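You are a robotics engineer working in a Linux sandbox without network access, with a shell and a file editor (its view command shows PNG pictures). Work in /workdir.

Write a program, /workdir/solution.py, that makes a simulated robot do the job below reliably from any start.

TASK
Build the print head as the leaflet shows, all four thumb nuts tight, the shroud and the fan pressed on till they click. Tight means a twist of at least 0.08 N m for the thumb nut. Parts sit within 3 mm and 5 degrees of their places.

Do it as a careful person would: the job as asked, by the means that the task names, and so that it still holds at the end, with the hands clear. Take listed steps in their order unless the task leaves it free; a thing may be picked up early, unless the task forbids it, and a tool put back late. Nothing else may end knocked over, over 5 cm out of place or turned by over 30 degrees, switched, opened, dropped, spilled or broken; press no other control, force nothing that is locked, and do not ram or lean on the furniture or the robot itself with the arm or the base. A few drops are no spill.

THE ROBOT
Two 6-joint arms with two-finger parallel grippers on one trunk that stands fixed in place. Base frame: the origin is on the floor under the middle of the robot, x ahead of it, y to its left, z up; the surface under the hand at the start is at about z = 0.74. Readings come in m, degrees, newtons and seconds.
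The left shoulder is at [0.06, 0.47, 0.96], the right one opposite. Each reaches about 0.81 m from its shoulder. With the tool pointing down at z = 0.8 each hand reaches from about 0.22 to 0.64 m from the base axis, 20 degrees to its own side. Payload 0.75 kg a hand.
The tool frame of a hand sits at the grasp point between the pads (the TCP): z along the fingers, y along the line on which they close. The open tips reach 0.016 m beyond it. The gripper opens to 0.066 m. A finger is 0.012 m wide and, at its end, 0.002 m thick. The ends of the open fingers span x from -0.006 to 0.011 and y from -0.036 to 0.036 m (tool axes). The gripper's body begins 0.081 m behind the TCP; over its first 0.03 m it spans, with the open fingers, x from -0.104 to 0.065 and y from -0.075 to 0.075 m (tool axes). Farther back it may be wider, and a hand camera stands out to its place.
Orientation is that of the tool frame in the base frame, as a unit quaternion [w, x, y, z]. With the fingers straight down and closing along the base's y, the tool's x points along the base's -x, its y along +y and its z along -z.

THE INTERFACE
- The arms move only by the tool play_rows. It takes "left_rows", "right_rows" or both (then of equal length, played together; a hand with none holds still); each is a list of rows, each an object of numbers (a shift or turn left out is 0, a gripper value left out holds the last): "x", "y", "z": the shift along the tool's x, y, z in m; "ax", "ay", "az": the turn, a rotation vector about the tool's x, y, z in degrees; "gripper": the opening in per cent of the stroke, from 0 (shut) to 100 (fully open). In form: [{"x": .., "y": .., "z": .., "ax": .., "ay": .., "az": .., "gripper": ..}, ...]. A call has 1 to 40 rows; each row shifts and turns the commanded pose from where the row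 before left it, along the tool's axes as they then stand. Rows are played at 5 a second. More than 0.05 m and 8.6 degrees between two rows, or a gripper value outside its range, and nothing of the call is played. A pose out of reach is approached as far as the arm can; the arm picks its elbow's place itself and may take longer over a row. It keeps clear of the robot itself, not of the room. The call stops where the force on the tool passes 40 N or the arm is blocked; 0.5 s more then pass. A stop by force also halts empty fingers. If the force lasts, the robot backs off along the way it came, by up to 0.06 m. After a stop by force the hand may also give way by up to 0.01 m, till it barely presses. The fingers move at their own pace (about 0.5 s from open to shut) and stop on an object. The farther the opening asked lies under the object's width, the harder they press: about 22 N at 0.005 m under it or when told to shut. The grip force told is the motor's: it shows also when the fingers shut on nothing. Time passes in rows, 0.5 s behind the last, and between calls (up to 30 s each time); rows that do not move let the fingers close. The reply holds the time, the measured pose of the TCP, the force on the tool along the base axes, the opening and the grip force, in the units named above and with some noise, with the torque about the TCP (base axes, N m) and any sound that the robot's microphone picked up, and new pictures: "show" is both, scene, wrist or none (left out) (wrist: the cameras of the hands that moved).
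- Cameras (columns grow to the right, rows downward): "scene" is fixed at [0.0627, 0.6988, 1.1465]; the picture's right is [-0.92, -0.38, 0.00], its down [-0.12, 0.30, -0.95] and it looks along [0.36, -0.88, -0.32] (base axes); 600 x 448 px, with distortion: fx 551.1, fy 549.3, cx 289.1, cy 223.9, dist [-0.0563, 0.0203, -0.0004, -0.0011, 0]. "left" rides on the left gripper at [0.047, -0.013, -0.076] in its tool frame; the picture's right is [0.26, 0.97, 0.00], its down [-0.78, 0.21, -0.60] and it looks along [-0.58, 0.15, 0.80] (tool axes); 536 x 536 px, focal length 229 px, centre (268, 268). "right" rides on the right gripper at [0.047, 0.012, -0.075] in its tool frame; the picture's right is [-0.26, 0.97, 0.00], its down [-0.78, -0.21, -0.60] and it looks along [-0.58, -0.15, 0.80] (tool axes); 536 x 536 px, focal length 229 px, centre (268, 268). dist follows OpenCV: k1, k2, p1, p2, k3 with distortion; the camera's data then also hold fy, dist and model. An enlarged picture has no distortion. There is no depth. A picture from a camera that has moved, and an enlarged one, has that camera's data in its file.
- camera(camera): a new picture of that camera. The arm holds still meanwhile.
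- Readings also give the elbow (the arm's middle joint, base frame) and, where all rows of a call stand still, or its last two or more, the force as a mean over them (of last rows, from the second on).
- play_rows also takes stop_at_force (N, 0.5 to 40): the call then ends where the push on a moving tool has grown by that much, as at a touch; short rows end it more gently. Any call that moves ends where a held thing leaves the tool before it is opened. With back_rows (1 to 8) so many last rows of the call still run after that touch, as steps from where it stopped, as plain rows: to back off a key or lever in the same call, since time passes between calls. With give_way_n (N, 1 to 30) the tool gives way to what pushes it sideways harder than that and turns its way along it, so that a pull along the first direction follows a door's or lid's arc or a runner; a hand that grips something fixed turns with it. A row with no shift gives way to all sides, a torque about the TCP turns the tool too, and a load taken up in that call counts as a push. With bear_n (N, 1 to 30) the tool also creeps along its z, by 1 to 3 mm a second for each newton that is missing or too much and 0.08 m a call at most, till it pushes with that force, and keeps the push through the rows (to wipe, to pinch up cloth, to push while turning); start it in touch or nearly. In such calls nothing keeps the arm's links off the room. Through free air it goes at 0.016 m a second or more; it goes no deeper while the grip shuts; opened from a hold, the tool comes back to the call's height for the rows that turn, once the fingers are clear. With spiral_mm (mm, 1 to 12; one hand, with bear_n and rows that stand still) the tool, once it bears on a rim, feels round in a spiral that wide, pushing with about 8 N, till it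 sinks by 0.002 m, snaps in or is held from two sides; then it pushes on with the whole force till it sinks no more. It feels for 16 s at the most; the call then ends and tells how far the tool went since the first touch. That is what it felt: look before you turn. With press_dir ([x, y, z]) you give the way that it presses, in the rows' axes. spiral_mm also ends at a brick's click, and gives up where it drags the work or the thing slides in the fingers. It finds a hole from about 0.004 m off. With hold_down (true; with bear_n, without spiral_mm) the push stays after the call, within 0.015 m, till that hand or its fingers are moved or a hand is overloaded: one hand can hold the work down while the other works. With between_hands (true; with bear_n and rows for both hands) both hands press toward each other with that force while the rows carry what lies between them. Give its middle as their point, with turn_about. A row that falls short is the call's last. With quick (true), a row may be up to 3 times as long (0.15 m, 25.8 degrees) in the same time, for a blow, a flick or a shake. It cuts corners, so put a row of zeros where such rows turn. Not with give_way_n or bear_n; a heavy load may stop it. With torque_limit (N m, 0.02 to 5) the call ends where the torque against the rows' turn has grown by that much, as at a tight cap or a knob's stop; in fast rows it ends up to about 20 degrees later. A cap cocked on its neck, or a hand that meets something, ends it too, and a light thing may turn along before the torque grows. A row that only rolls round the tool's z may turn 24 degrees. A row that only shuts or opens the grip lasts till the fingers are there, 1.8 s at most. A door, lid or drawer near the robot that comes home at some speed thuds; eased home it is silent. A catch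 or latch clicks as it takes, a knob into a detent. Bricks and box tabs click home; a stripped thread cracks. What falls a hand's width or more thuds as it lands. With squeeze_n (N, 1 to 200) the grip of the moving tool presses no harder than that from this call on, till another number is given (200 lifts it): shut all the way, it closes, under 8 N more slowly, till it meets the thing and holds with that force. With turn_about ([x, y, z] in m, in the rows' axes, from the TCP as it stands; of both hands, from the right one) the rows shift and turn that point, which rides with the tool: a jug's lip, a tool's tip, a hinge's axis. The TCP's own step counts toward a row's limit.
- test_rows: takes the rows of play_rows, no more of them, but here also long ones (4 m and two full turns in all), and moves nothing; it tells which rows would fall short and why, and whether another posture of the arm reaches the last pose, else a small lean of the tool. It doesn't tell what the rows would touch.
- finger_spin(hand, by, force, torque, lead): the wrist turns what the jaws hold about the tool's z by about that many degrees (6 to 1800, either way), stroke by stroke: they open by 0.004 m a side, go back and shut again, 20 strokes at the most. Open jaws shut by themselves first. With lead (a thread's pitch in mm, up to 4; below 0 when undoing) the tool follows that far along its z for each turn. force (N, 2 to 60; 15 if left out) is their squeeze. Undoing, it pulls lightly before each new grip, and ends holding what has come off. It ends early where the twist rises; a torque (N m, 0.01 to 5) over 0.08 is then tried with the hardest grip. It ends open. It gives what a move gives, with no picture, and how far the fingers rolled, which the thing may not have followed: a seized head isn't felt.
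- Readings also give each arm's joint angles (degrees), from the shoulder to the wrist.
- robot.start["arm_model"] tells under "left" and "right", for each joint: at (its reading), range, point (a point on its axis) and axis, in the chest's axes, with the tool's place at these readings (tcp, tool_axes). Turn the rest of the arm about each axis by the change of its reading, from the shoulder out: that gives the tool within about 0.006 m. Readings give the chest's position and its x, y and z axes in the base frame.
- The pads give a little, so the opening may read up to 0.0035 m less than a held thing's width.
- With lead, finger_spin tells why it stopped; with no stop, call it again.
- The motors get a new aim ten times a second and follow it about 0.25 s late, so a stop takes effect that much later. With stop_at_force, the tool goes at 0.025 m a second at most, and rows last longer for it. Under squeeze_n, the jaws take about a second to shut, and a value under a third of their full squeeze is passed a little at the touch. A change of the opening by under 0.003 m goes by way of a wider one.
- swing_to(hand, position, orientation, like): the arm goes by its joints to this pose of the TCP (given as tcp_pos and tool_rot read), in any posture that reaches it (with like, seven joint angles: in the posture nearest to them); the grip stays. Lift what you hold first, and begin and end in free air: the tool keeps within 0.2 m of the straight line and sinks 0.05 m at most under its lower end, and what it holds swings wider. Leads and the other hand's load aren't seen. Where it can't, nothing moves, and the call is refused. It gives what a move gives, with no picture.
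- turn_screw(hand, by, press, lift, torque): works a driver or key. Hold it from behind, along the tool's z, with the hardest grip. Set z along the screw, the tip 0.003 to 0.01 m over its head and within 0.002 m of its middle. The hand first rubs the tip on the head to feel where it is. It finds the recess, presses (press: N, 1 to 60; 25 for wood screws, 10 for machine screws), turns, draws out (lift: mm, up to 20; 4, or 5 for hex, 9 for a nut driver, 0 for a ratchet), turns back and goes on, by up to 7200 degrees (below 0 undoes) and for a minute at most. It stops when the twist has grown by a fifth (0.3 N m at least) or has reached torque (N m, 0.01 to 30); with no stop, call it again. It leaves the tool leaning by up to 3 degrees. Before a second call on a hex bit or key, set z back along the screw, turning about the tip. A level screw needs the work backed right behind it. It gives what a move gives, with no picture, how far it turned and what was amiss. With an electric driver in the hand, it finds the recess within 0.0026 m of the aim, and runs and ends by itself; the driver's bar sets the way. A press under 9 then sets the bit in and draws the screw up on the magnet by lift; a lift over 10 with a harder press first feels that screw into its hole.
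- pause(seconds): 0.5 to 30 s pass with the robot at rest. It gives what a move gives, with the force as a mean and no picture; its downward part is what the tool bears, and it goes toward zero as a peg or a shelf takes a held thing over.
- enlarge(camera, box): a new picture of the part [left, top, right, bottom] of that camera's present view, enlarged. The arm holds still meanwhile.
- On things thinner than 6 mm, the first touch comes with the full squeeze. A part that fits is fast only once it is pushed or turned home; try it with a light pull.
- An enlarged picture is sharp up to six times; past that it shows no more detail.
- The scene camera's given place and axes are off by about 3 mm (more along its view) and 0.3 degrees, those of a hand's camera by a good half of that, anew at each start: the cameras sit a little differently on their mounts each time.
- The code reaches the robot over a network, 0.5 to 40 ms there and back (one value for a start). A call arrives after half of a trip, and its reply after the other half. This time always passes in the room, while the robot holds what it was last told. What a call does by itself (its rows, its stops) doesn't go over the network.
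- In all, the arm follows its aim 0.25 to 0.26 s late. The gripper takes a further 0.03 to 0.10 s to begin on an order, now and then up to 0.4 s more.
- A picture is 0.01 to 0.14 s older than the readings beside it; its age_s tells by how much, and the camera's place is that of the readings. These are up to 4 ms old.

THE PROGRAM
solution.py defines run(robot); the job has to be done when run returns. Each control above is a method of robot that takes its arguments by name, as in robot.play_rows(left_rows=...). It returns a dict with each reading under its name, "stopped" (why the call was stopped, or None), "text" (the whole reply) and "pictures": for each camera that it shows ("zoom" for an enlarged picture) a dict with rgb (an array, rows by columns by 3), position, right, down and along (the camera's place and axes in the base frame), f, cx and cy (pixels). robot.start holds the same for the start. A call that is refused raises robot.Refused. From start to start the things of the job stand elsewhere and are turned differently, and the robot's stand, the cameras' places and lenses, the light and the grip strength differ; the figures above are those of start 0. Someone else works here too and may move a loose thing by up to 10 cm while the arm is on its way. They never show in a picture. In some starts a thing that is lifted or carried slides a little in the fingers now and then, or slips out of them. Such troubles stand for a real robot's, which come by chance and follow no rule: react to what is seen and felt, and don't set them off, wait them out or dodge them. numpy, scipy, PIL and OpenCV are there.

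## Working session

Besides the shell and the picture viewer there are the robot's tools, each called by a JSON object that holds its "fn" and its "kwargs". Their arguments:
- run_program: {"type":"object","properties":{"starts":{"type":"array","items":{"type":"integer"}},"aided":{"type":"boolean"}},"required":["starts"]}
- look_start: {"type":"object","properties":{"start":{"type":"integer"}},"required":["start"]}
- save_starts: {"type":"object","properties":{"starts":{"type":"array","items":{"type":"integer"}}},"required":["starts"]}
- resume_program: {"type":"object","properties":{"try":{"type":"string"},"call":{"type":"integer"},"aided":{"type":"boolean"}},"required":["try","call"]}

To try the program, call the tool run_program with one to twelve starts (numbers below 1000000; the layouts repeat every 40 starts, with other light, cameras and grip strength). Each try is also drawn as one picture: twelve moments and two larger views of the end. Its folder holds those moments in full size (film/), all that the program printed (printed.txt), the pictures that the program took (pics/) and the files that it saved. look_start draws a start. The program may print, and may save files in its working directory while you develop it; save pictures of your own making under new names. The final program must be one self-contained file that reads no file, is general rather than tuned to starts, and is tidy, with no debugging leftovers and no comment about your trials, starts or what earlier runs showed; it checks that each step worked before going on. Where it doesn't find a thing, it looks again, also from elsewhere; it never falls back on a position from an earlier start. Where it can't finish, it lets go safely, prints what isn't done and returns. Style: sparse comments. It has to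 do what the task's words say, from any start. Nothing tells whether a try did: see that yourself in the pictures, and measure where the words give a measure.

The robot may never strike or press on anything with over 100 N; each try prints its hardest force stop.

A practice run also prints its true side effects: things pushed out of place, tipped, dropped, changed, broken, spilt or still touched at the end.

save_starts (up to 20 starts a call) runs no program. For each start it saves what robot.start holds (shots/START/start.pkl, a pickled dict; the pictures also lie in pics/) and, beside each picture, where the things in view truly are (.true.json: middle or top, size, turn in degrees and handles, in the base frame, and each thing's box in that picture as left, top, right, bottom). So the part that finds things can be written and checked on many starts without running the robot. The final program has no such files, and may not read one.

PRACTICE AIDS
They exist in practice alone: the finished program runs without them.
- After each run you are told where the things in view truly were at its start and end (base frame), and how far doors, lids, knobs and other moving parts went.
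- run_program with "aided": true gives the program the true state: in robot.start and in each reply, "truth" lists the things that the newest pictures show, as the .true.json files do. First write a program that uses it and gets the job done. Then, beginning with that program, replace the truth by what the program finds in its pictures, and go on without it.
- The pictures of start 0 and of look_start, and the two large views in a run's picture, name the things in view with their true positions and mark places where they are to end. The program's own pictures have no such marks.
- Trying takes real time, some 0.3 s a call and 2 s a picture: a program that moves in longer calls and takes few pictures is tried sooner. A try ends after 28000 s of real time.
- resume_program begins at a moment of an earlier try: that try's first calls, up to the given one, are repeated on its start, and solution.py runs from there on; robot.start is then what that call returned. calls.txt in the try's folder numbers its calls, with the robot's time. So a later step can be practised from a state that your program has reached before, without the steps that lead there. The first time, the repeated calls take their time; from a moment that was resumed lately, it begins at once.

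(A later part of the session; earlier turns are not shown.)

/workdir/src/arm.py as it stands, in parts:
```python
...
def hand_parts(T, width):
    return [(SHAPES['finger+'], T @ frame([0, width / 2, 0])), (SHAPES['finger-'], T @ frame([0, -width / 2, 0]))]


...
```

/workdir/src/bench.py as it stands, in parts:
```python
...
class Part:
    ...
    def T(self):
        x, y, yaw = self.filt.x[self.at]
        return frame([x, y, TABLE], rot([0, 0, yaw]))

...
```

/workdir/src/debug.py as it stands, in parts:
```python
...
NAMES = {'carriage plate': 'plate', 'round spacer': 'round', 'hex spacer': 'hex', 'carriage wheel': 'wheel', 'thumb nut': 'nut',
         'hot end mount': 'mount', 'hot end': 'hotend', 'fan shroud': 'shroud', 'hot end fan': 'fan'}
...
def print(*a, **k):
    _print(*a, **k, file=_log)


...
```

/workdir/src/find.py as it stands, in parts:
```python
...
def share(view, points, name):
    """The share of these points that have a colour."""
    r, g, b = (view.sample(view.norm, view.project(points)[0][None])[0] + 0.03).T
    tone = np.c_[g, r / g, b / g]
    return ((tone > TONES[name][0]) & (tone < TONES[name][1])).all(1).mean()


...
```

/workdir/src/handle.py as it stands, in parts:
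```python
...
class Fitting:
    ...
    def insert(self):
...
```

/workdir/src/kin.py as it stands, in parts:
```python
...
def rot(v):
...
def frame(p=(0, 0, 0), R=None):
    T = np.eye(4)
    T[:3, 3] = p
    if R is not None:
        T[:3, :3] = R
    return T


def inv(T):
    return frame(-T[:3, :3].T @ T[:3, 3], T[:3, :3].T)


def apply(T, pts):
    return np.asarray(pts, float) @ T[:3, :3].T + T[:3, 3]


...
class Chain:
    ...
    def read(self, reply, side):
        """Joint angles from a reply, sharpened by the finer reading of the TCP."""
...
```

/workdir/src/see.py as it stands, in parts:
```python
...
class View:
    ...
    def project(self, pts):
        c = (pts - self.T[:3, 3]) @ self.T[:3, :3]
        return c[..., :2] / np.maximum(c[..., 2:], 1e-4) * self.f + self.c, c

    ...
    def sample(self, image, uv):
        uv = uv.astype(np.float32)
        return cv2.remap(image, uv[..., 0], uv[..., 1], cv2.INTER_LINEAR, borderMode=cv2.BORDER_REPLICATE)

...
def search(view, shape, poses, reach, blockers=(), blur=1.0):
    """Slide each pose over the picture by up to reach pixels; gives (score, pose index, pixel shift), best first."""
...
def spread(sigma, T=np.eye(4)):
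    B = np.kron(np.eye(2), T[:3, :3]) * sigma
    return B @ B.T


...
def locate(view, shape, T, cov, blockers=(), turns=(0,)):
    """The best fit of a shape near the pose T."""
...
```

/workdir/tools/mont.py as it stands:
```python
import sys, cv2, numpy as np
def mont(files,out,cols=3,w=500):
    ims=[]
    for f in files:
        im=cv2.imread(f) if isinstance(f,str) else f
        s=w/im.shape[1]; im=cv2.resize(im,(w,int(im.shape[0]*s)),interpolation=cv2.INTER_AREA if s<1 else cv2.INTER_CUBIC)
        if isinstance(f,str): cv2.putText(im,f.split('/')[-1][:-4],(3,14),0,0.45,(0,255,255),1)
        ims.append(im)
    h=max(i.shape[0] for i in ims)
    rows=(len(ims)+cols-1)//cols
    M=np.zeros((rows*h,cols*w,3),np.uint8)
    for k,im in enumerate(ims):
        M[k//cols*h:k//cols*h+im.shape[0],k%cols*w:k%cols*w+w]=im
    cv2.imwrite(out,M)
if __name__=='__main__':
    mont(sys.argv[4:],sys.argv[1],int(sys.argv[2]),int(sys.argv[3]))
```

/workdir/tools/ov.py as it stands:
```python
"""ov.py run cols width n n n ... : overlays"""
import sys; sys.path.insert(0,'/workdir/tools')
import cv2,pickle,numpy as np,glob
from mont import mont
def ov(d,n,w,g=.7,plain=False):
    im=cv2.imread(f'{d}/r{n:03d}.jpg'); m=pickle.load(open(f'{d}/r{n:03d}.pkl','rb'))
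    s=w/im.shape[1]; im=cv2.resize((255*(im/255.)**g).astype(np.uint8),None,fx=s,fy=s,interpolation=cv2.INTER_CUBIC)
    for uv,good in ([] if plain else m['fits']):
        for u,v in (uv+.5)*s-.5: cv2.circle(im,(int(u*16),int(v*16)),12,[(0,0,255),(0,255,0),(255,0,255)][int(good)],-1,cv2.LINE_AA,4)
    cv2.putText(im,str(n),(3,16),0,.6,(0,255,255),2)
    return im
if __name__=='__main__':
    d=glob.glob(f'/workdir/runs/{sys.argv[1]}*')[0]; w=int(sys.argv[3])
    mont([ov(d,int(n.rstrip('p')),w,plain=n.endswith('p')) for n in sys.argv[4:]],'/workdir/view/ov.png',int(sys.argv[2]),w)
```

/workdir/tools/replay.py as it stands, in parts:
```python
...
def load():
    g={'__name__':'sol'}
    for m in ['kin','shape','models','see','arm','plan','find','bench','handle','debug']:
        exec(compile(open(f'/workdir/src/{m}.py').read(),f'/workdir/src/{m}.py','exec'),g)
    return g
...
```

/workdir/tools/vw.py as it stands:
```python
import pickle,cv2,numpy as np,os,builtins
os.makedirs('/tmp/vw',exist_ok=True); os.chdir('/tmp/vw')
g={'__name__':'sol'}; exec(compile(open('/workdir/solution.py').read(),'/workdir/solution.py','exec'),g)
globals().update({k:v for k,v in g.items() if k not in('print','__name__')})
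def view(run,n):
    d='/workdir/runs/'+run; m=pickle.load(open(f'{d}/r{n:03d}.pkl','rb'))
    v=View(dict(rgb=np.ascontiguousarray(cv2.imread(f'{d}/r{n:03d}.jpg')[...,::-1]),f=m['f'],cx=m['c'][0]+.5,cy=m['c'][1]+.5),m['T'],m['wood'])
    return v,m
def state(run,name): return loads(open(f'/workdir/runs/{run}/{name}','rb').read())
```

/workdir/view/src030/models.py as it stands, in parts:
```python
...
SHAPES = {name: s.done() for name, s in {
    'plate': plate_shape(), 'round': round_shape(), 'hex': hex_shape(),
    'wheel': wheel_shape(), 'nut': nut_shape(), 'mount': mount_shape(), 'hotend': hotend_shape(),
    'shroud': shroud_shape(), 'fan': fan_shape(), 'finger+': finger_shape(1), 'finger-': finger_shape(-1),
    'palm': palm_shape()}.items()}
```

View /workdir/view/ov.png

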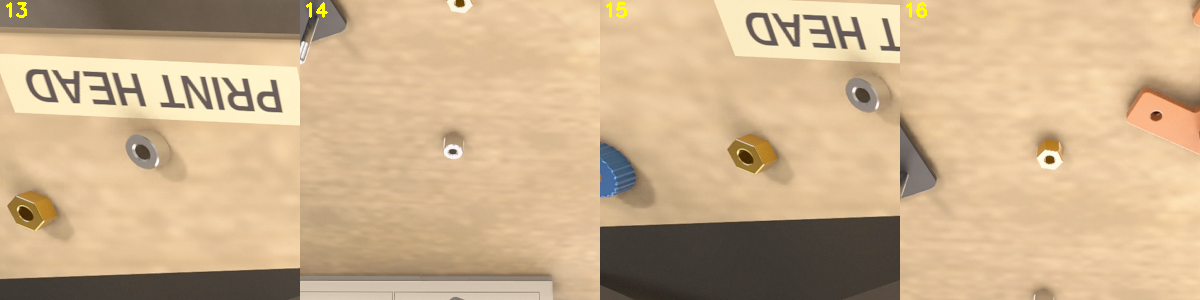

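```bash
cd /workdir; cat > tools/spc.py <<'EOF'
import sys,glob; sys.path.insert(0,'/workdir/tools')
from vw import *
np.set_printoptions(precision=2,suppress=True,linewidth=200)
out=[]
for d in sorted(glob.glob('/workdir/runs/03[5-7]_start*')):
    run=d.split('/')[-1]
    for f in sorted(glob.glob(d+'/r[0-9][0-9][0-9].pkl'))[:75]:
        n=int(f[-7:-4]); m=pickle.load(open(f,'rb'))
        ts=[t for t in m['truth'] if NAMES.get(t['name']) in('round','hex') and t['centre'][2]<.7465]
        if not ts: continue
        v,m=view(run,n)
        bl=[(s,F,.001) for s,F in hand_parts(v.T@inv(m['eye']),m['width'])]
        for t in ts:
            kind=NAMES[t['name']]; T=frame([*t['centre'][:2],.74],rot([0,0,np.radians(t['yaw'])]))
            uv,c=v.project(T[:3,3])
            if (uv<20).any() or (uv>v.size-20).any() or .007*v.f/c[2]<4: continue
            b=locate(v,SHAPES[kind],T,spread([.003,.003,.002,.01,.01,.05]),bl)
            if b.score<.5 or b.count<50: continue
            pts=apply(b.T,np.array(SHAPES[kind].colours[0][1])/1000)
            rgb=v.sample(v.rgb,v.project(pts)[0][None])[0].astype(float)
            out.append((run,n,kind,b.score,.007*v.f/c[2],share(v,pts,'grey'),share(v,pts,'brass'),*np.median(rgb,0),*v.wood))
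pickle.dump(out,open('/workdir/view/spc.pkl','wb'))
for kind,own,oth in(('round',5,6),('hex',6,5)):
    o=[r for r in out if r[2]==kind]; print(kind,len(o))
    for r in o:
        if r[own]<.6 or r[oth]>.3: print('  ',r[:3],np.array(r[3:]))
EOF
timeout 550 python3 tools/spc.py | tail -80
```

```text
round 272
hex 259
   ('036_start19', 73, 'hex') [  0.72   8.96   0.5    0.   253.5  254.   222.5  225.76 202.   159.22]
   ('036_start44', 74, 'hex') [  0.74   7.39   1.     0.   250.5  246.5  234.   190.32 163.   124.37]
   ('037_start41', 33, 'hex') [  0.77   5.8    0.88   0.   254.   254.   222.5  208.85 180.   139.62]
   ('037_start53', 65, 'hex') [  0.74   5.83   1.     0.   254.   249.   217.   202.65 168.   126.  ]
   ('037_start56', 75, 'hex') [  0.8   11.22   0.     0.   254.   250.5  185.   169.52 143.   105.12]
   ('037_start58', 38, 'hex') [  0.74   8.29   0.5    0.   240.5  241.   197.5  202.56 182.   141.9 ]
   ('037_start8', 37, 'hex') [  0.72   4.8    0.     0.12 230.5  215.   152.5  187.43 162.   120.56]
   ('037_start8', 65, 'hex') [  0.7    6.5    1.     0.   253.5  242.5  200.5  194.78 160.   115.94]
   ('037_start8', 67, 'hex') [  0.51   4.86   0.     0.   247.   216.   161.5  205.74 169.   122.46]
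   ('037_start8', 69, 'hex') [  0.54   5.01   0.88   0.   252.   221.   173.5  205.74 169.   122.46]
```

```bash
cd /workdir; grep -n -E '^==|Trying' runs/038_start24/log.txt | cut -c1-160 | tail -22; n=$(grep -n 'fingers missed the nut' runs/038_start24/log.txt | cut -d: -f1); sed -n "$((n-22)),$((n+75))p" runs/038_start24/log.txt | cut -c1-190
```

```text
376:== pick wheel [608.97 -64.46] right tilt 30 0 width 0.024 clock 281
388:== pick wheel [316.24 116.02] left tilt 0 0 width 0.024 clock 300
420:== pick mount [600.22 192.31] left tilt 20 0 width 0.0298 clock 334
423:Trying again: the mount is not where it was.
428:== pick mount [555.36 106.46] left tilt 20 0 width 0.0298 clock 340
472:== pick nut [368.36  80.36] left tilt 0 0 width 0.019399999999999997 clock 376
540:== pick nut [321.9  -39.39] left tilt 0 0 width 0.019399999999999997 clock 496
551:Trying again: the fingers missed the nut.
553:== pick nut [321.84 -39.47] left tilt 0 0 width 0.019399999999999997 clock 516
583:Trying again: the nut is not on its post.
751:== pick nut [ 451.76 -211.22] right tilt 0 0 width 0.019399999999999997 clock 695
763:== pick nut [303.23  14.9 ] left tilt 0 0 width 0.019399999999999997 clock 710
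824:== pick nut [488.11 -93.43] right tilt 10 0 width 0.019399999999999997 clock 832
837:== pick nut [303.11  27.46] left tilt 0 0 width 0.019399999999999997 clock 854
905:Trying again: there is no nut within reach.
1069:Trying again: there is no nut within reach.
1243:Trying again: there is no nut within reach.
1405:Trying again: there is no nut within reach.
1575:Trying again: there is no nut within reach.
1737:Trying again: there is no nut within reach.
1911:Trying again: there is no nut within reach.
2069:Trying again: there is no nut within reach.
   pic 195 (call 473, 485 s) plate 0.76/400 s1 [-0.2, -0.1, 0.3] +0/0
    nut turns 6.00 plate turned 0.1 []
    settle [-3.28  0.09 -5.44  0.35  0.37 -0.  ]
    settle [ 0.81  1.1   1.58  0.12  0.11 -0.01]
    settle [ 0.99 -0.51  2.5  -0.12 -0.12 -0.02]
    settle [ 0.07 -0.23 -0.87 -0.01  0.04  0.07]
    bear 25 press 25.6 [ 0.  -0.7 28.5]
  STOP left stopped in row 6 (left hand): the torque grew by the amount asked; the commanded pose is now the measured one
    WRENCH True 0.11 rolled 12.4 twist -0.019 press -1.3
   pic 196 (call 483, 496 s) plate 0.75/400 s0 [0.4, -0.2, 0.1] +0/0
    nut turns 6.00 plate turned -0.1 []
== pick nut [321.9  -39.39] left tilt 0 0 width 0.019399999999999997 clock 496
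   pic 197 (call 485, 500 s) fan 0.82/219 s1 [1.1, -0.8, -1.2]; nut 0.87/68 s1 [0.2, 0.3, -1.1]; nut 0.85/69 s0 [1.3, -1.7, -1.1] +0/0
    settle [  0.26  -2.16 -25.84  -0.53   0.19   0.15]
    settle [-0.09 -1.95  1.43 -0.77  0.09 -0.14]
   pic 198 (call 487, 502 s) fan 0.81/219 s0 [0.8, -0.8, -0.5]; nut 0.89/68 s1 [0.4, -0.1, -0.9]; nut 0.73/69 s0 [0.9, -1.1, -0.6] +0/0
    settle [-1.03 -1.14  3.87 -0.05 -0.07 -0.25]
    settle [-2.37  0.71 -4.    0.26  0.25  0.22]
    settle [-1.6   0.92 -0.98  0.21  0.26  0.21]
    settle [ 1.6  -2.8   2.01 -0.63 -0.59 -0.11]
    settle [-1.72  3.33 -4.56  0.45  0.11 -0.11]
    closed 0.0374 [-1.72  3.33 -4.56  0.45  0.11 -0.11]
Trying again: the fingers missed the nut.
   pic 199 (call 497, 516 s) plate 0.68/400 s0 [0.0, -0.4, -0.2]; hotend 0.68/162 s0 [0.3, 0.1, 0.3]; nut 0.89/69 s0 [0.5, -0.3, -1.5]; nut 0.91/70 s0 [1.9, 0.1, -2.2]; nut 0.94/66 s1 [1.0, 
== pick nut [321.84 -39.47] left tilt 0 0 width 0.019399999999999997 clock 516
   pic 200 (call 500, 523 s) nut 0.87/68 s1 [-0.1, 0.5, -1.2]; nut 0.85/70 s0 [0.7, -0.4, -0.6] +0/0
    settle [ -0.85   0.79 -22.66  -0.97  -0.26  -0.44]
    settle [ 0.42 -1.84  1.88 -0.24  0.09  0.56]
   pic 201 (call 502, 525 s) nut 0.87/68 s1 [0.1, -0.5, -0.9] +0/0
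    settle [-0.08  0.62 -1.9   0.41  0.25  0.25]
    settle [-0.01  0.46 -1.94  0.3   0.14  0.12]
    settle [-0.23  0.58 -2.04  0.32  0.15  0.08]
    settle [ 0.3  -0.45 -1.19 -0.24 -0.15  0.06]
    closed 0.0183 [-0.01  0.07 -1.09 -0.05 -0.13 -0.08]
   pic 202 (call 511, 544 s) plate 0.71/400 s1 [0.5, 0.5, 0.9]; hotend 0.53/68 s0 [-0.0, -0.0, -0.0] +0/0
    grip 0.78/57 s2 [-0.36  0.27 21.38] moved [-0.92  0.25  0.79 -0.09 -1.   -0.15] w 0.0183
   pic 203 (call 512, 544 s) plate 0.76/80 s0 [0.1, -0.0, -0.0] +0/0
    settle [  1.67   1.45 -18.92   0.12  -0.8   -0.26]
    settle [ 0.6   1.69 -0.98  0.34 -0.33 -0.43]
    settle [ 2.21 -1.06 -0.31 -0.2  -0.78  0.22]
    settle [ 0.24  0.04 -0.2   0.19 -0.32 -0.07]
   pic 204 (call 516, 548 s) plate 0.69/400 s1 [-0.2, 0.2, 0.2] +0/0
    settle [ 0.    0.15 -0.65  0.17 -0.33 -0.09]
   pic 205 (call 519, 550 s) plate 0.67/400 s0 [0.1, 0.2, -0.1] +0/0
    grip 0.78/57 s1 [-0.69  0.3  21.35] moved [-0.33  0.03 -0.03 -0.17 -2.08 -0.03] w 0.0183
   pic 206 (call 520, 550 s) plate 0.62/60 s1 [0.1, -0.0, -0.1] +0/0
    off [ 0.9  -0.6   5.38  1.61  0.97 -0.05] press 5.7 [-1.3  2.   8.4]
   pic 207 (call 525, 559 s) plate 0.60/400 s1 [-0.3, 0.4, 0.2] +0/0
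    nut turns 0.91 plate turned 0.3 []
    settle [-2.59  2.37 -1.77  1.18  1.29 -0.  ]
    settle [-0.78  0.82 -1.76  0.3   0.45 -0.36]
   pic 208 (call 529, 563 s) !plate 0.16/400 s0 [-0.1, -0.2, 0.3]; hotend 0.60/139 s0 [0.3, 0.0, 0.2] +0/0
    rests 0.11/69 c0.00 above 0.7 [ 0.13 -0.07  4.95 -0.03  0.16  0.  ]
   pic 209 (call 530, 563 s) !plate 0.13/158 s9 [-0.0, -1.5, -0.1] +0/0
Trying again: the nut is not on its post.
   pic 210 (call 533, 570 s) !plate 0.31/400 s18 [-1.6, -3.8, 2.7]; hotend 0.64/221 s0 [0.3, -0.1, -0.6] +0/0
  gather ['nut']
   pic 211 (call 535, 572 s) !plate 0.23/400 s5 [-1.4, -2.0, 0.3]; hotend 0.63/225 s1 [0.3, -0.2, -0.9] +0/0
  gather ['nut']
   pic 212 (call 537, 574 s) !plate 0.29/400 s5 [-1.5, -1.3, -0.6]; shroud 0.68/255 s1 [0.8, -1.0, -2.0]; hotend 0.67/229 s0 [-0.1, 0.0, -0.3] +0/0
  gather ['nut']
   pic 213 (call 539, 576 s) !plate 0.27/400 s2 [-0.7, -1.4, 0.5]; hotend 0.60/187 s0 [0.5, -0.4, -0.2] +0/0
  gather ['nut']
   pic 214 (call 541, 579 s) !plate 0.39/168 s1 [-0.9, -0.1, 0.0]; shroud 0.69/252 s1 [-0.6, -0.3, -1.2]; nut 0.84/70 s1 [-0.3, -1.7, -1.6] +0/0
  gather ['nut']
   pic 215 (call 543, 581 s) !plate 0.34/400 s20 [-2.8, -3.9, -2.7]; hotend 0.66/199 s0 [0.0, -0.1, -0.1]; fan 0.82/134 s0 [0.5, -0.8, -1.6]; nut 0.67/70 s0 [0.9, -0.8, -0.6]; !nut 0.48/58 s
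  gather ['nut']
   pic 216 (call 545, 585 s) !plate 0.28/265 s9 [-4.6, 0.7, 1.0]; hotend 0.41/147 s0 [-0.4, -0.5, -0.0] +0/0
  gather ['nut']
   pic 217 (call 547, 588 s) plate 0.54/186 s8 [-3.4, -2.0, -2.5]; hotend 0.50/206 s12 [2.6, 0.4, 1.1] +0/0
  gather ['nut']
   pic 218 (call 550, 593 s) shroud 0.73/256 s1 [0.4, 0.8, -1.8]; fan 0.89/219 s1 [-0.8, 0.1, 0.8]; nut 0.87/69 s0 [0.9, 0.3, -2.6]; nut 0.88/69 s0 [0.3, -0.5, -1.6] +0/0
   spot pic  [ 520. -348.] ['nut']
   pic 219 (call 551, 593 s) nut 0.32/60 c0.17 s0 +0/0
   spot pic  [ 500. -344.] ['nut']
   pic 220 (call 552, 593 s) nut 0.29/69 c0.50 s0 +0/0
  gather ['nut']
   pic 221 (call 554, 595 s) plate 0.43/271 s0 [0.3, 0.1, -0.0]; shroud 0.73/254 s1 [-0.5, 0.6, -0.1]; nut 0.87/69 s1 [-0.4, -0.2, -0.2] +0/0
  gather ['nut']
   pic 222 (call 556, 598 s) !plate 0.40/400 s3 [-1.1, -1.0, -2.2]; hotend 0.60/199 s0 [0.9, -0.7, -0.6]; fan 0.85/219 s1 [0.6, 0.8, -1.0]; nut 0.88/70 s1 [2.1, -0.5, -2.9] +0/0
  gather ['nut']
   pic 223 (call 558, 600 s) fan 0.80/160 s1 [0.6, 1.3, 0.1]; nut 0.87/70 s0 [0.6, 1.2, -2.2] +0/0
   spot pic  [ 504. -400.] ['nut']
   pic 224 (call 559, 600 s) nut 0.27/70 c0.88 s0 +0/0
   spot pic  [ 504. -350.] ['nut']
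   pic 225 (call 560, 600 s) nut 0.27/69 c0.88 s0 +0/0
   spot pic  [ 520. -352.] ['nut']
   pic 226 (call 561, 600 s) nut 0.33/66 c0.38 s0 +0/0
  gather ['nut']
   pic 227 (call 563, 603 s) fan 0.77/164 s1 [-1.1, 0.3, 1.3] +0/0
   spot pic  [ 518. -400.] ['nut']
   pic 228 (call 564, 603 s) nut 0.19/69 c0.38 s0 +0/0
   spot pic  [ 516. -350.] ['nut']
   pic 229 (call 565, 603 s) nut 0.25/67 c0.38 s0 +0/0
   spot pic  [ 502. -402.] ['nut']
   pic 230 (call 566, 603 s) nut 0.23/69 c0.50 s0 +0/0
   spot pic  [ 498. -350.] ['nut']
   pic 231 (call 567, 603 s) nut 0.23/68 c0.50 s0 +0/0
```

```bash
cd /workdir; python3 tools/ov.py 038_start24 4 380 204 205 206 207 208 209 210 213; awk '$1>=517 && $1<=531' runs/038_start24/calls.txt | cut -c1-260
```

```text
517 549.3 s play_rows
518 550.0 s play_rows
519 550.1 s camera
520 550.2 s enlarge
521 551.0 s play_rows
522 554.3 s play_rows
523 555.4 s play_rows
524 559.0 s play_rows
525 559.0 s camera
526 560.3 s play_rows
527 561.6 s play_rows
528 563.0 s play_rows
529 563.0 s camera
530 563.1 s enlarge
531 564.7 s play_rows
```

View /workdir/view/ov.png

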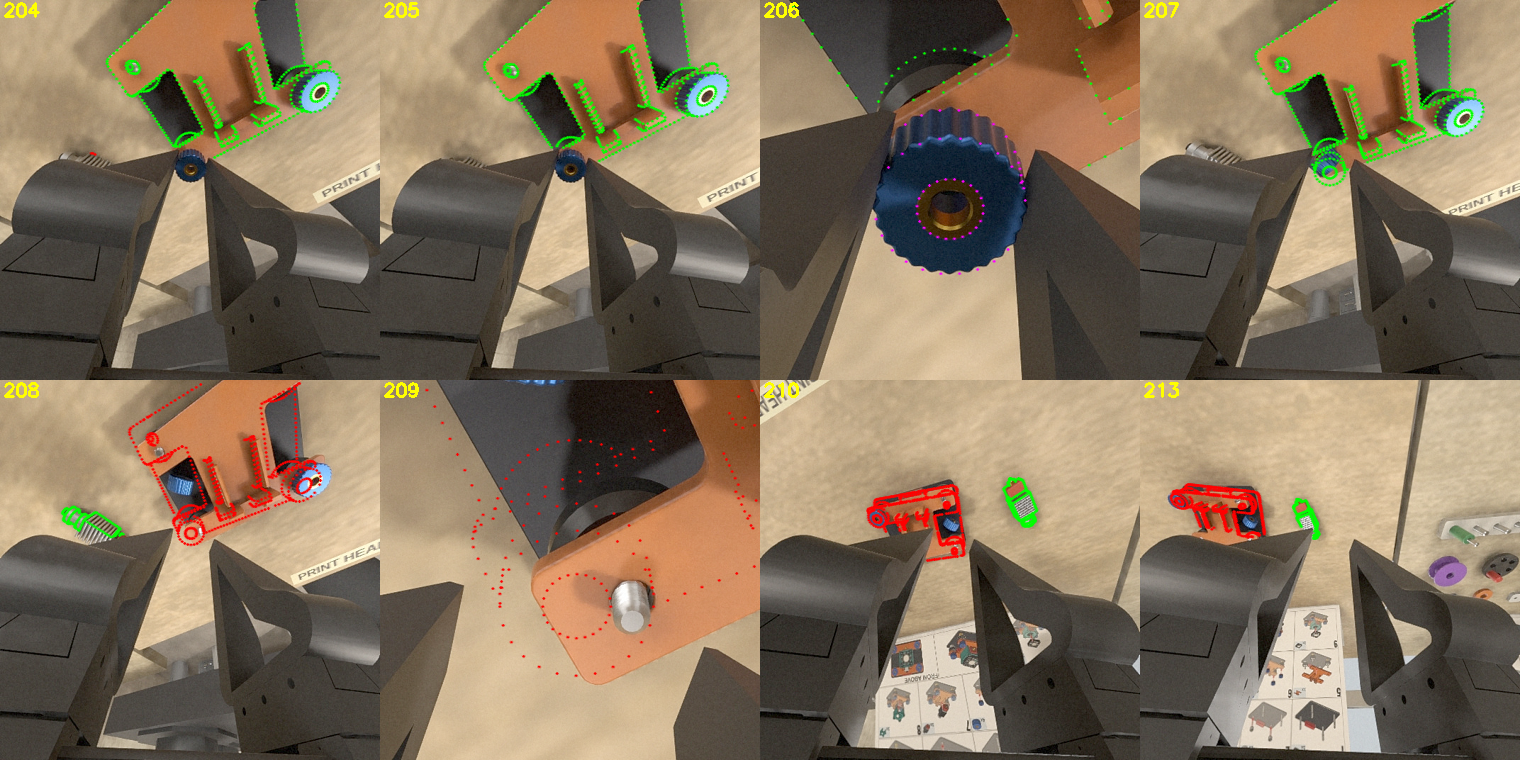

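```bash
cd /workdir; cat > tools/nutstart.py <<'EOF'
import glob,re,numpy as np
rows=[]
for f in sorted(glob.glob('/workdir/runs/03[5-9]_start*/log.txt')+glob.glob('/workdir/runs/04*_start*/log.txt')):
    L=open(f).read().split('\n')
    for i,l in enumerate(L):
        if l.startswith('    off') and any(re.search(r'nut turns 0\.[5-9]',x) for x in L[i+1:i+4]):
            v=[float(x) for x in re.findall(r'-?\d+\.?\d*',l)]
            g=[x for x in L[i-3:i] if 'grip' in x]
            gv=[float(x) for x in re.findall(r'-?\d+\.\d*',g[-1])] if g else []
            t=[x for x in L[i+1:i+4] if 'nut turns' in x][0]
            rows.append((np.hypot(v[0],v[1]),v[2],np.hypot(v[3],v[4]),v[6],f.split('/')[-2],i,gv[:4],t[:45]))
a=np.array([r[:4] for r in rows]); print(len(a)); print(np.percentile(a,[0,5,25,50,75,95,100],axis=0).round(2))
for r in sorted(rows,key=lambda r:-r[0])[:16]: print(np.round(r[:4],2),*r[4:])
print()
for r in sorted(rows,key=lambda r:-r[1])[:12]: print(np.round(r[:4],2),*r[4:])
EOF
python3 tools/nutstart.py
python3 - <<'EOF'
import cv2,numpy as np
d='/workdir/runs/038_start24/'
a=cv2.imread(d+'r206.jpg'); print(a.shape)
ims=[cv2.resize(a,(500,500))]
for n in (205,207):
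    b=cv2.imread(d+'r%03d.jpg'%n); ims.append(cv2.resize(b[170:290,208:328],(500,500),interpolation=cv2.INTER_CUBIC))
cv2.imwrite('/workdir/view/a.png',np.hstack(ims))
EOF
```

```text
101
[[ 0.05  3.7   0.06  1.8 ]
 [ 0.17  4.13  0.09  3.  ]
 [ 0.37  4.44  0.28  4.8 ]
 [ 0.6   4.87  0.52  6.3 ]
 [ 0.96  5.27  0.87  7.6 ]
 [ 1.24  5.88  1.26  8.9 ]
 [ 2.02  6.04  1.88 11.7 ]]
[2.02 5.91 0.69 5.7 ] 036_start43 461 [0.82, -0.19, 0.44, 20.59]     nut turns 0.91 plate turned 0.3 [('car', 
[1.39 3.7  0.31 1.8 ] 037_start55 612 [0.83, 0.92, 0.54, 22.64]     nut turns 0.90 plate turned -2.3 [('car',
[1.33 4.28 0.38 4.4 ] 038_start21 551 [0.75, -0.74, 0.28, 19.83]     nut turns 0.91 plate turned 0.2 []
[1.29 4.44 0.85 4.3 ] 037_start52 544 [0.83, 0.11, 0.33, 21.25]     nut turns 0.90 plate turned -3.7 [('car',
[1.27 3.83 0.7  5.5 ] 037_start53 726 [0.85, -0.73, 0.17, 20.49]     nut turns 0.91 plate turned 1.6 [('car', 
[1.24 3.98 0.4  6.6 ] 038_start24 790 [0.79, 0.59, 0.25, 20.92]     nut turns 0.93 plate turned 0.3 []
[1.23 4.53 0.75 5.7 ] 036_start44 706 [0.79, -0.41, 0.25, 18.21]     nut turns 0.91 plate turned 0.7 [('car', 
[1.21 4.33 0.97 6.6 ] 036_start40 861 [0.83, -0.91, 0.14, 20.06]     nut turns 0.88 plate turned -8.8 [('car',
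[1.19 4.24 0.37 5.  ] 038_start23 759 [0.79, -0.22, -0.3, 21.62]     nut turns 0.89 plate turned -8.1 []
[1.19 4.29 0.4  4.3 ] 036_start46 687 [0.81, -0.31, -0.26, 20.35]     nut turns 0.91 plate turned 0.0 [('car', 
[1.16 4.37 0.26 3.6 ] 037_start49 668 [0.84, -0.39, 0.23, 20.62]     nut turns 0.91 plate turned -0.6 [('car',
[1.15 4.7  0.42 3.8 ] 038_start20 967 [0.79, -1.92, -0.15, 20.29]     nut turns 0.91 plate turned -1.4 []
[1.15 4.74 0.51 6.3 ] 038_start22 439 [0.82, -0.82, 0.16, 19.03]     nut turns 0.91 plate turned 1.0 []
[1.12 4.31 0.34 8.  ] 036_start47 597 [0.8, -0.07, -0.2, 20.37]     nut turns 0.91 plate turned 0.3 [('car', 
[1.1  4.35 0.69 7.7 ] 038_start22 668 [0.82, 0.14, 0.17, 20.18]     nut turns 0.87 plate turned -14.1 []
[1.1  4.11 0.51 6.4 ] 036_start46 767 [0.77, -0.35, 0.15, 19.91]     nut turns 0.90 plate turned -3.3 [('car',

[0.17 6.04 0.93 4.  ] 036_start19 570 [0.91, -0.01, 0.1, 17.83]     nut turns 0.88 plate turned -10.8 [('car'
[0.18 5.98 1.24 4.2 ] 037_start57 742 [0.89, 1.27, -0.07, 17.99]     nut turns 0.91 plate turned -0.2 [('car',
[0.28 5.93 0.81 5.8 ] 036_start50 739 [0.89, 1.41, -0.18, 19.38]     nut turns 0.85 plate turned -20.1 [('car'
[2.02 5.91 0.69 5.7 ] 036_start43 461 [0.82, -0.19, 0.44, 20.59]     nut turns 0.91 plate turned 0.3 [('car', 
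[0.33 5.88 1.2  8.9 ] 036_start19 809 [0.92, 1.05, 0.09, 18.92]     nut turns 0.89 plate turned -9.2 [('car',
[0.36 5.88 0.65 6.7 ] 036_start44 556 [0.87, 0.87, 0.03, 17.69]     nut turns 0.90 plate turned -2.1 [('car',
[0.44 5.85 0.72 7.6 ] 036_start45 511 [0.84, 0.83, -0.03, 17.98]     nut turns 0.87 plate turned -13.9 [('car'
[0.17 5.83 1.16 4.9 ] 036_start50 606 [0.88, 1.42, -0.02, 19.67]     nut turns 0.89 plate turned -6.4 [('car',
[0.36 5.75 1.29 4.4 ] 036_start47 753 [0.84, -0.25, 0.15, 19.4]     nut turns 0.88 plate turned -11.6 [('car'
[0.1  5.7  0.87 7.1 ] 038_start26 557 [0.83, 0.83, -0.03, 18.31]     nut turns 0.91 plate turned 0.9 []
[0.43 5.61 0.28 5.6 ] 038_start98 576 [0.82, 1.64, -0.09, 18.55]     nut turns 0.91 plate turned -0.1 []
[0.41 5.58 0.21 3.4 ] 038_start98 641 [0.78, 2.38, -0.12, 20.05]     nut turns 0.91 plate turned -1.7 []
(536, 536, 3)
```

View /workdir/view/a.png

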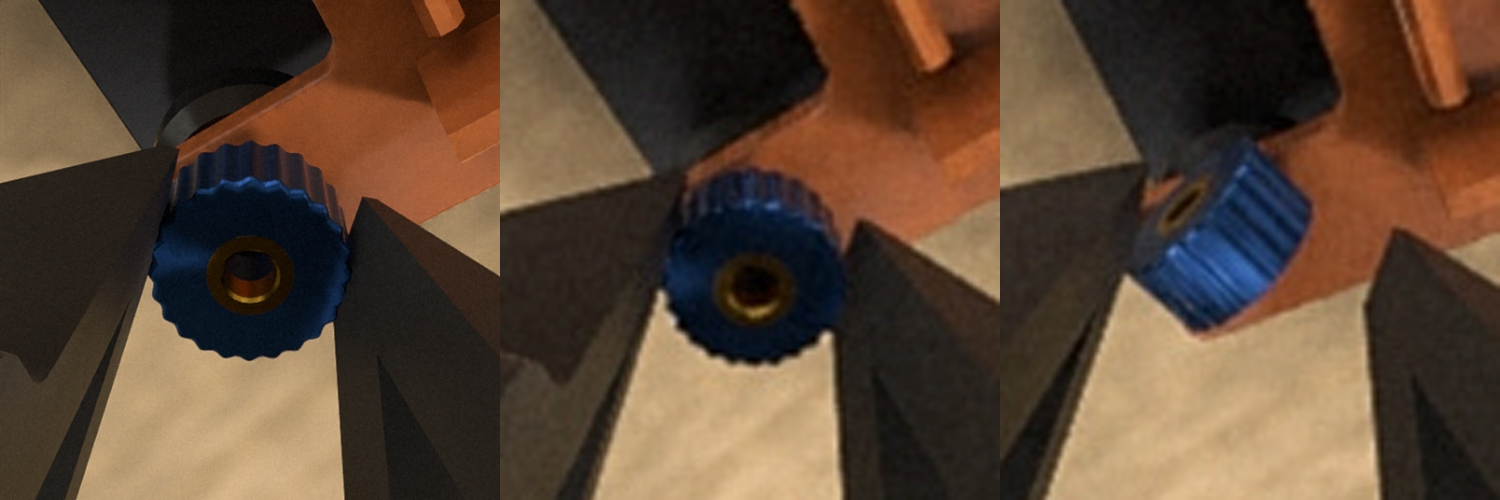

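```bash
cd /workdir; cat > tools/nutstart2.py <<'EOF'
import glob,re,pickle,numpy as np
np.set_printoptions(precision=2,suppress=True,linewidth=200)
rows=[]
for f in sorted(glob.glob('/workdir/runs/03[5-9]_start*/log.txt')+glob.glob('/workdir/runs/04*_start*/log.txt')):
    L=open(f).read().split('\n')
    for i,l in enumerate(L):
        if l.startswith('    off') and L[i-1].startswith('   pic'):
            n=int(L[i-1].split()[1]); m=pickle.load(open(f[:-7]+'r%03d.pkl'%n,'rb'))
            if not m['held'] or m['held'][0]!='nut': continue
            v=np.array([float(x) for x in re.findall(r'-?\d+\.?\d*',l)])
            H=m['T']@np.linalg.inv(m['eye']); N=H@m['held'][1]
            ray=N[:3,3]+[0,0,.008]-m['T'][:3,3]; ray/=np.linalg.norm(ray)
            u=np.cross(ray,[0,0,1]); u/=np.linalg.norm(u); w=np.cross(u,ray)
            e=v[:3]+np.cross(np.radians(v[3:6]),[0,0,8])-[0,0,4.8]
            nxt=[x.strip()[:28] for x in L[i+1:i+9] if 'pull' in x or 'nut turns' in x]
            rows.append((e@u,e@w,e@ray,np.radians(v[3:6])@u*57.3,np.radians(v[3:6])@np.cross([0,0,1],u)*57.3,f.split('/')[-2],m['side'],i,nxt))
a=np.array([r[:5] for r in rows]); print(len(a)); print(np.percentile(a,[0,2,5,25,50,75,95,98,100],axis=0).round(2))
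med=np.median(a,0)
for r in sorted(rows,key=lambda r:-np.hypot(r[0]-med[0],r[1]-med[1]))[:22]: print(np.round(r[:5],2),*r[5:])
EOF
python3 tools/nutstart2.py; grep -h -c pull runs/03[5-8]_start*/log.txt | tr '\n' ' '
```

```text
127
[[-0.51 -1.86 -3.42 -1.5  -0.69]
 [-0.35 -1.22 -1.97 -1.27 -0.52]
 [-0.26 -0.27 -1.33 -1.17 -0.36]
 [-0.14  0.42 -0.27 -0.72 -0.19]
 [-0.04  0.55  0.17 -0.1  -0.05]
 [ 0.15  0.69  0.69  0.33  0.12]
 [ 0.49  0.87  1.02  0.76  0.28]
 [ 0.9   0.94  1.16  1.13  0.38]
 [ 2.04  0.99  1.6   3.36  0.84]]
[ 1.99 -1.55 -2.9   3.36  0.84] 036_start47 right 504 ['pull 0.7468576735699873 Fals']
[ 0.5  -1.86 -3.42 -0.77 -0.69] 036_start50 right 662 ['pull 0.5957977639639315 Fals']
[ 2.04  0.11 -1.6  -0.69 -0.27] 037_start48 right 911 ['pull 0.6815541412368799 True', 'nut turns 0.91 plate turned ']
[ 0.13 -1.27 -2.06 -0.42 -0.3 ] 037_start58 left 756 ['pull 0.701170206708637 False']
[ 0.08 -1.17 -1.89 -0.67  0.14] 036_start43 left 461 ['nut turns 0.91 plate turned ']
[ 1.3  -0.14 -1.35 -0.1  -0.24] 036_start51 right 778 ['nut turns 0.79 plate turned ', 'nut turns 1.72 plate turned ']
[ 0.1  -0.9  -1.13  1.81 -0.52] 038_start24 left 574 ['nut turns 0.91 plate turned ']
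[-0.23 -0.82  0.53  1.31 -0.48] 037_start43 left 486 ['nut turns 0.90 plate turned ', 'nut turns 1.83 plate turned ']
[ 0.14 -0.33 -1.81 -0.34  0.27] 038_start24 left 489 ['pull 0.6710357639403957 True', 'nut turns 0.91 plate turned ']
[ 0.24  0.01  0.1  -0.02 -0.17] 037_start56 right 664 ['nut turns 0.90 plate turned ', 'nut turns 1.83 plate turned ']
[0.53 0.43 0.97 0.61 0.08] 036_start51 right 638 ['nut turns 0.91 plate turned ', 'nut turns 1.84 plate turned ']
[-0.03 -0.02 -0.42 -0.72  0.28] 038_start22 left 509 ['nut turns 0.91 plate turned ', 'nut turns 1.84 plate turned ']
[0.53 0.53 0.29 0.68 0.4 ] 037_start8 right 662 ['nut turns 0.91 plate turned ', 'nut turns 1.84 plate turned ']
[0.52 0.62 0.41 0.93 0.15] 036_start42 right 684 ['nut turns 0.84 plate turned ']
[-0.27  0.07  0.26  0.36  0.26] 037_start58 left 771 ['nut turns 0.75 plate turned ']
[ 0.48  0.46 -0.15 -0.8  -0.09] 036_start40 right 952 ['nut turns 0.91 plate turned ', 'nut turns 1.83 plate turned ']
[0.42 0.31 0.15 0.3  0.28] 038_start21 left 478 ['nut turns 0.90 plate turned ', 'nut turns 1.82 plate turned ']
[-0.51  0.48  1.04  0.49 -0.17] 036_start46 left 767 ['nut turns 0.90 plate turned ', 'nut turns 1.79 plate turned ']
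[ 0.17  0.98  0.31 -0.1   0.14] 038_start21 left 640 ['nut turns 0.91 plate turned ', 'nut turns 1.84 plate turned ', 'nut turns 2.77 plate turned ']
[ 0.27  0.2   0.38  0.14 -0.08] 037_start57 right 817 ['nut turns 0.89 plate turned ', 'nut turns 1.81 plate turned ', 'nut turns 2.74 plate turned ']
[-0.4   0.83  1.04  0.36 -0.1 ] 038_start21 left 551 ['nut turns 0.91 plate turned ', 'nut turns 1.84 plate turned ', 'nut turns 2.75 plate turned ']
[0.4  0.69 0.41 0.75 0.36] 037_start52 right 717 ['nut turns 0.86 plate turned ', 'nut turns 1.80 plate turned ']
0 0 0 0 0 0 0 0 1 1 0 0 0 0 0 1 0 0 0 0 0 0 0 1 0 0 0 0 0 1 0 0 0 0 0 0 1 
```

```bash
cd /workdir; cat > /tmp/nz.py <<'EOF'
import glob,re,numpy as np,collections
d=collections.defaultdict(list)
for f in sorted(glob.glob('/workdir/runs/03[5-7]_start*/log.txt')):
    for l in open(f):
        m=re.match(r'    nut turns ([\d.]+) plate turned \S+ (.*)',l)
        if m:
            for t in eval(m.group(2)):
                if t[0]=='thu': d[t[1][2]].append(float(m.group(1)))
for z in sorted(d): print(z,len(d[z]),np.percentile(d[z],[0,5,25,50,75,95,100]).round(2))
EOF
python3 /tmp/nz.py; grep -h 'TRUE nut' runs/037_start41/log.txt | head -5; sed -n 452,480p runs/036_start43/log.txt | cut -c1-200;  sed -n 478,500p runs/037_start43/log.txt | cut -c1-200
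```

```text
0.779 274 [5.32 5.43 5.51 5.99 6.   6.   6.  ]
0.78 89 [4.38 4.47 4.55 4.6  4.62 4.63 5.4 ]
0.781 133 [2.75 2.75 2.77 3.62 3.68 3.7  3.71]
0.782 125 [1.67 1.73 1.81 1.84 2.64 2.73 2.75]
0.783 87 [0.75 0.8  0.87 0.9  0.91 0.91 0.91]
    TRUE nut [0.319, -0.31, 0.745] yaw 38.0 tilt 0 [0.74, 0.75] mine [ 321.6 -308.6  740. ]
    TRUE nut [0.372, -0.355, 0.745] yaw -132.0 tilt 0 [0.74, 0.75] mine [ 376.2 -354.2  740. ]
    TRUE nut [0.543, -0.119, 0.745] yaw 18.0 tilt 0 [0.74, 0.75] mine [ 545.9 -116.1  740. ]
    TRUE nut [0.374, -0.322, 0.745] yaw -2.0 tilt 0 [0.74, 0.75] mine [ 378.3 -320.8  740. ]
    TRUE nut [0.374, -0.322, 0.745] yaw -2.0 tilt 0 [0.74, 0.75] mine [ 378.1 -320.7  740. ]
    grip 0.80/57 s2 [-0.13  0.3  20.54] moved [ 0.18  0.31  0.68 -0.04 -0.46 -0.27] w 0.0179
   pic 158 (call 355, 370 s) plate 0.69/151 s2 [0.1, -0.0, 0.1] +0/0
    settle [ 3.01  0.6  -2.04  0.76 -1.71 -0.36]
    settle [ 0.85 -1.01  1.11  0.39 -0.14 -0.22]
    settle [0.03 0.23 0.8  0.48 0.23 0.  ]
   pic 159 (call 358, 372 s) plate 0.69/327 s1 [0.0, 0.2, -0.4] +0/0
    settle [ 0.09  0.29  0.16  0.49  0.23 -0.  ]
   pic 160 (call 361, 374 s) plate 0.69/304 s0 [-0.2, 0.2, 0.0] +0/0
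    grip 0.82/56 s0 [-0.19  0.44 20.59] moved [-0.05  0.14  0.04 -0.05 -0.01 -0.11] w 0.0179
   pic 161 (call 362, 374 s) plate 0.67/137 s2 [0.2, 0.1, 0.2] +0/0
    off [ 1.98 -0.42  5.91 -0.3  -0.62  0.19] press 5.7 [ 2.3 -0.6  8.6]
   pic 162 (call 367, 383 s) plate 0.58/400 s0 [0.0, -0.4, -0.1] +0/0
    nut turns 0.91 plate turned 0.3 [('car', [0.553, 0.367, 0.76], -169.0, 0)]
    settle [-3.42  3.06 -2.34  0.81  1.37  0.  ]
    settle [-1.37  0.61 -3.08  0.26  0.28 -0.32]
    settle [-0.27 -0.15  0.52  0.03  0.2  -0.12]
Trying again: the nut is not on its post.
   pic 163 (call 374, 395 s) plate 0.69/400 s1 [-0.4, 0.8, -0.1] +0/0
   spot pic  [608. 302.] ['nut']
   pic 164 (call 375, 395 s) nut 0.39/69 c1.00 s1 +0/0
  gather ['nut']
   pic 165 (call 377, 396 s) plate 0.72/400 s0 [0.2, 0.2, -0.2]; shroud 0.73/60 s0 [-0.1, -0.4, 0.5] +0/0
   spot pic  [608. 302.] ['nut']
   pic 166 (call 378, 396 s) nut 0.39/69 c1.00 s0 +0/0
  gather ['nut']
   pic 167 (call 380, 398 s) plate 0.79/400 s0 [-0.1, 0.2, -0.0]; shroud 0.68/183 s0 [-0.1, -0.3, -0.4] +0/0
   spot pic  [608. 304.] ['nut']
   pic 168 (call 381, 398 s) nut 0.40/69 c1.00 s0 +0/0
  gather ['nut']
    settle [ 0.3  -0.4   2.33  0.32  0.32  0.03]
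    settle [ 0.63 -0.81  0.05  0.01 -0.24 -0.01]
   pic 164 (call 375, 382 s) plate 0.68/338 s0 [-0.1, -0.1, -0.0] +0/0
    settle [ 0.61 -0.86 -0.46  0.04 -0.2  -0.  ]
    settle [-1.01 -0.26  0.1   0.06 -0.14  0.01]
    settle [-0.47  0.24  0.21  0.1  -0.27 -0.37]
   pic 165 (call 380, 387 s) plate 0.61/300 s13 [0.1, -0.2, 1.8] +0/0
    grip 0.81/57 s1 [ 0.12  0.36 19.7 ] moved [-0.43  0.07 -0.21 -0.09 -1.94 -0.04] w 0.0179
   pic 166 (call 381, 387 s) plate 0.62/133 s7 [0.9, -0.2, -0.0] +0/0
    off [ 0.23 -0.22  3.94  0.78  1.16  0.48] press 8.2 [11.3 -1.7 11.7]
   pic 167 (call 386, 396 s) plate 0.72/400 s3 [-0.3, 0.2, -0.6] +0/0
    nut turns 0.90 plate turned -1.1 [('car', [0.554, 0.366, 0.76], -170.0, 0), ('thu', [0.599, 0.344, 0.783], -31.0, 0)]
    settle [-1.67 -0.09  0.41  0.22  0.51 -0.  ]
    settle [-1.47  0.14  0.37  0.32  0.48 -0.46]
    settle [ 0.08  0.58  1.11  0.05  0.24 -0.23]
   pic 168 (call 394, 408 s) plate 0.73/400 s1 [-0.4, -0.4, -0.1] +0/0
    nut turns 1.83 plate turned -1.1 [('car', [0.553, 0.366, 0.76], -171.0, 0), ('thu', [0.598, 0.343, 0.782], -7.0, 0)]
    settle [-2.54  0.05 -1.84 -0.03  0.27 -0.  ]
    settle [ 1.61 -0.33 -1.11 -0.16 -0.73 -0.71]
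    settle [-1.    0.22 -1.08  0.07 -0.05 -0.33]
   pic 169 (call 402, 420 s) plate 0.73/400 s0 [-0.6, 0.1, -0.0] +0/0
    nut turns 2.75 plate turned -3.5 [('car', [0.553, 0.369, 0.76], -174.0, 0), ('thu', [0.596, 0.343, 0.781], 17.0, 0)]
    settle [ 0.73 -0.38  2.18 -0.09 -0.92 -0.  ]
```

```bash
cd /workdir; for s in 23 26; do grep -n -B5 -A8 'round is not where' runs/038_start$s/log.txt | grep -v settle | cut -c1-210; echo; done | head -90
```

```text
210-    rests 0.76/89 c1.00 above 0.9 [-0.3   0.54  0.81  0.55  0.13 -0.  ]
211-   pic 90 (call 138, 111 s) plate 0.65/136 s2 [-0.2, 0.1, 0.3] +0/0
212-== pick round [648.74 173.22] left tilt -20 0 width 0.012 clock 111
213-   pic 91 (call 140, 116 s) !wheel 0.31/90 s1 [0.3, 0.3, -1.8]; !round 0.28/88 s19 [-6.9, 5.4, 0.9]; !round 0.11/106 s1 [-0.3, 1.3, -0.2] +0/0
214-   pic 92 (call 141, 116 s) !round 0.33/84 s5 [4.3, 6.5, -0.4]; !round 0.24/106 s0 [-0.1, 0.0, 0.3] +0/0
215:Trying again: the round is not where it was.
216-   pic 93 (call 144, 124 s) hotend 0.74/58 s1 [-1.6, -0.1, 0.7]; !round 0.20/106 s1 [-0.7, -1.0, 0.7] +0/0
217-== pick round [664.63 153.49] left tilt -30 0 width 0.012 clock 124
218-   pic 94 (call 146, 130 s) !round 0.31/106 s8 [-5.0, -1.8, 0.2] +0/0
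219-   pic 95 (call 147, 130 s) !round 0.31/106 s2 [-4.7, -1.6, 0.8] +0/0
220:Trying again: the round is not where it was.
221-   pic 96 (call 150, 137 s)  +0/0
222-   spot pic  [724. 222.] ['round']
223-   pic 97 (call 151, 137 s) round 0.50/108 c0.62 s2 +0/0
224-   spot pic  [692. 186.] ['round']
225-   pic 98 (call 152, 137 s) round 0.46/106 c0.62 s0 +0/0
226-   spot pic  [708. 164.] ['round']
227-   pic 99 (call 153, 137 s) round 0.57/108 c0.75 s0 +0/0
228-   spot pic  [714. 224.] ['round']
--
261-  gather ['round']
262-   pic 116 (call 172, 142 s) round 0.53/106 s6 [-0.1, -2.6, -1.1] +0/0
263-== pick round [691.14 185.53] left tilt 38 0 width 0.012 clock 142
264-   pic 117 (call 174, 143 s) !round 0.27/106 s14 [4.9, 0.6, 1.2] +0/0
265-   pic 118 (call 175, 143 s) !round 0.32/106 s10 [4.5, 1.3, 3.1] +0/0
266:Trying again: the round is not where it was.
267-   pic 119 (call 178, 147 s)  +0/0
268-   spot pic  [684.  28.] ['round']
269-   pic 120 (call 179, 147 s) round 0.35/108 c0.50 s0 +0/0
270-   spot pic  [748. 210.] ['round']
271-   pic 121 (call 180, 147 s) round 0.51/108 c0.62 s0 +0/0
272-   spot pic  [680.  40.] ['round']
273-   pic 122 (call 181, 147 s) round 0.41/108 c0.25 s0 +0/0
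274-   spot pic  [716. 178.] ['round']

181-    rests 0.74/89 c0.86 above 0.9 [-0.04  0.04  0.82 -0.2   0.26  0.02]
182-   pic 82 (call 120, 91 s) plate 0.59/147 s0 [-0.0, 0.1, -0.1] +0/0
183-== pick round [452.84 200.31] left tilt 0 0 width 0.012 clock 91
184-   pic 83 (call 123, 97 s) mount 0.94/110 s1 [-0.4, 0.6, 0.7]; nut 0.90/68 s1 [0.4, 0.3, -1.0]; !round 0.02/106 s1 [-1.0, 0.1, -0.0] +0/0
185-   pic 84 (call 124, 97 s) !round 0.01/106 s0 [-0.2, 0.1, -0.0] +0/0
186:Trying again: the round is not where it was.
187-   pic 85 (call 127, 100 s) mount 0.77/387 s0 [0.0, -0.5, 0.3]; nut 0.91/68 s0 [-0.0, 0.0, -1.1] +0/0
188-   spot pic  [412. 142.] ['round']
189-   pic 86 (call 128, 100 s) round 0.68/106 c1.00 s0 +0/0
190-  found round [412.28 143.97] -0 0.68 1.00
191-   spot pic  [688. 162.] ['round']
192-   pic 87 (call 129, 100 s) round 0.28/108 c0.88 s0 +0/0
193-   spot pic  [678.  66.] ['round']
194-   pic 88 (call 130, 100 s) round 0.35/108 c0.75 s0 +0/0
```

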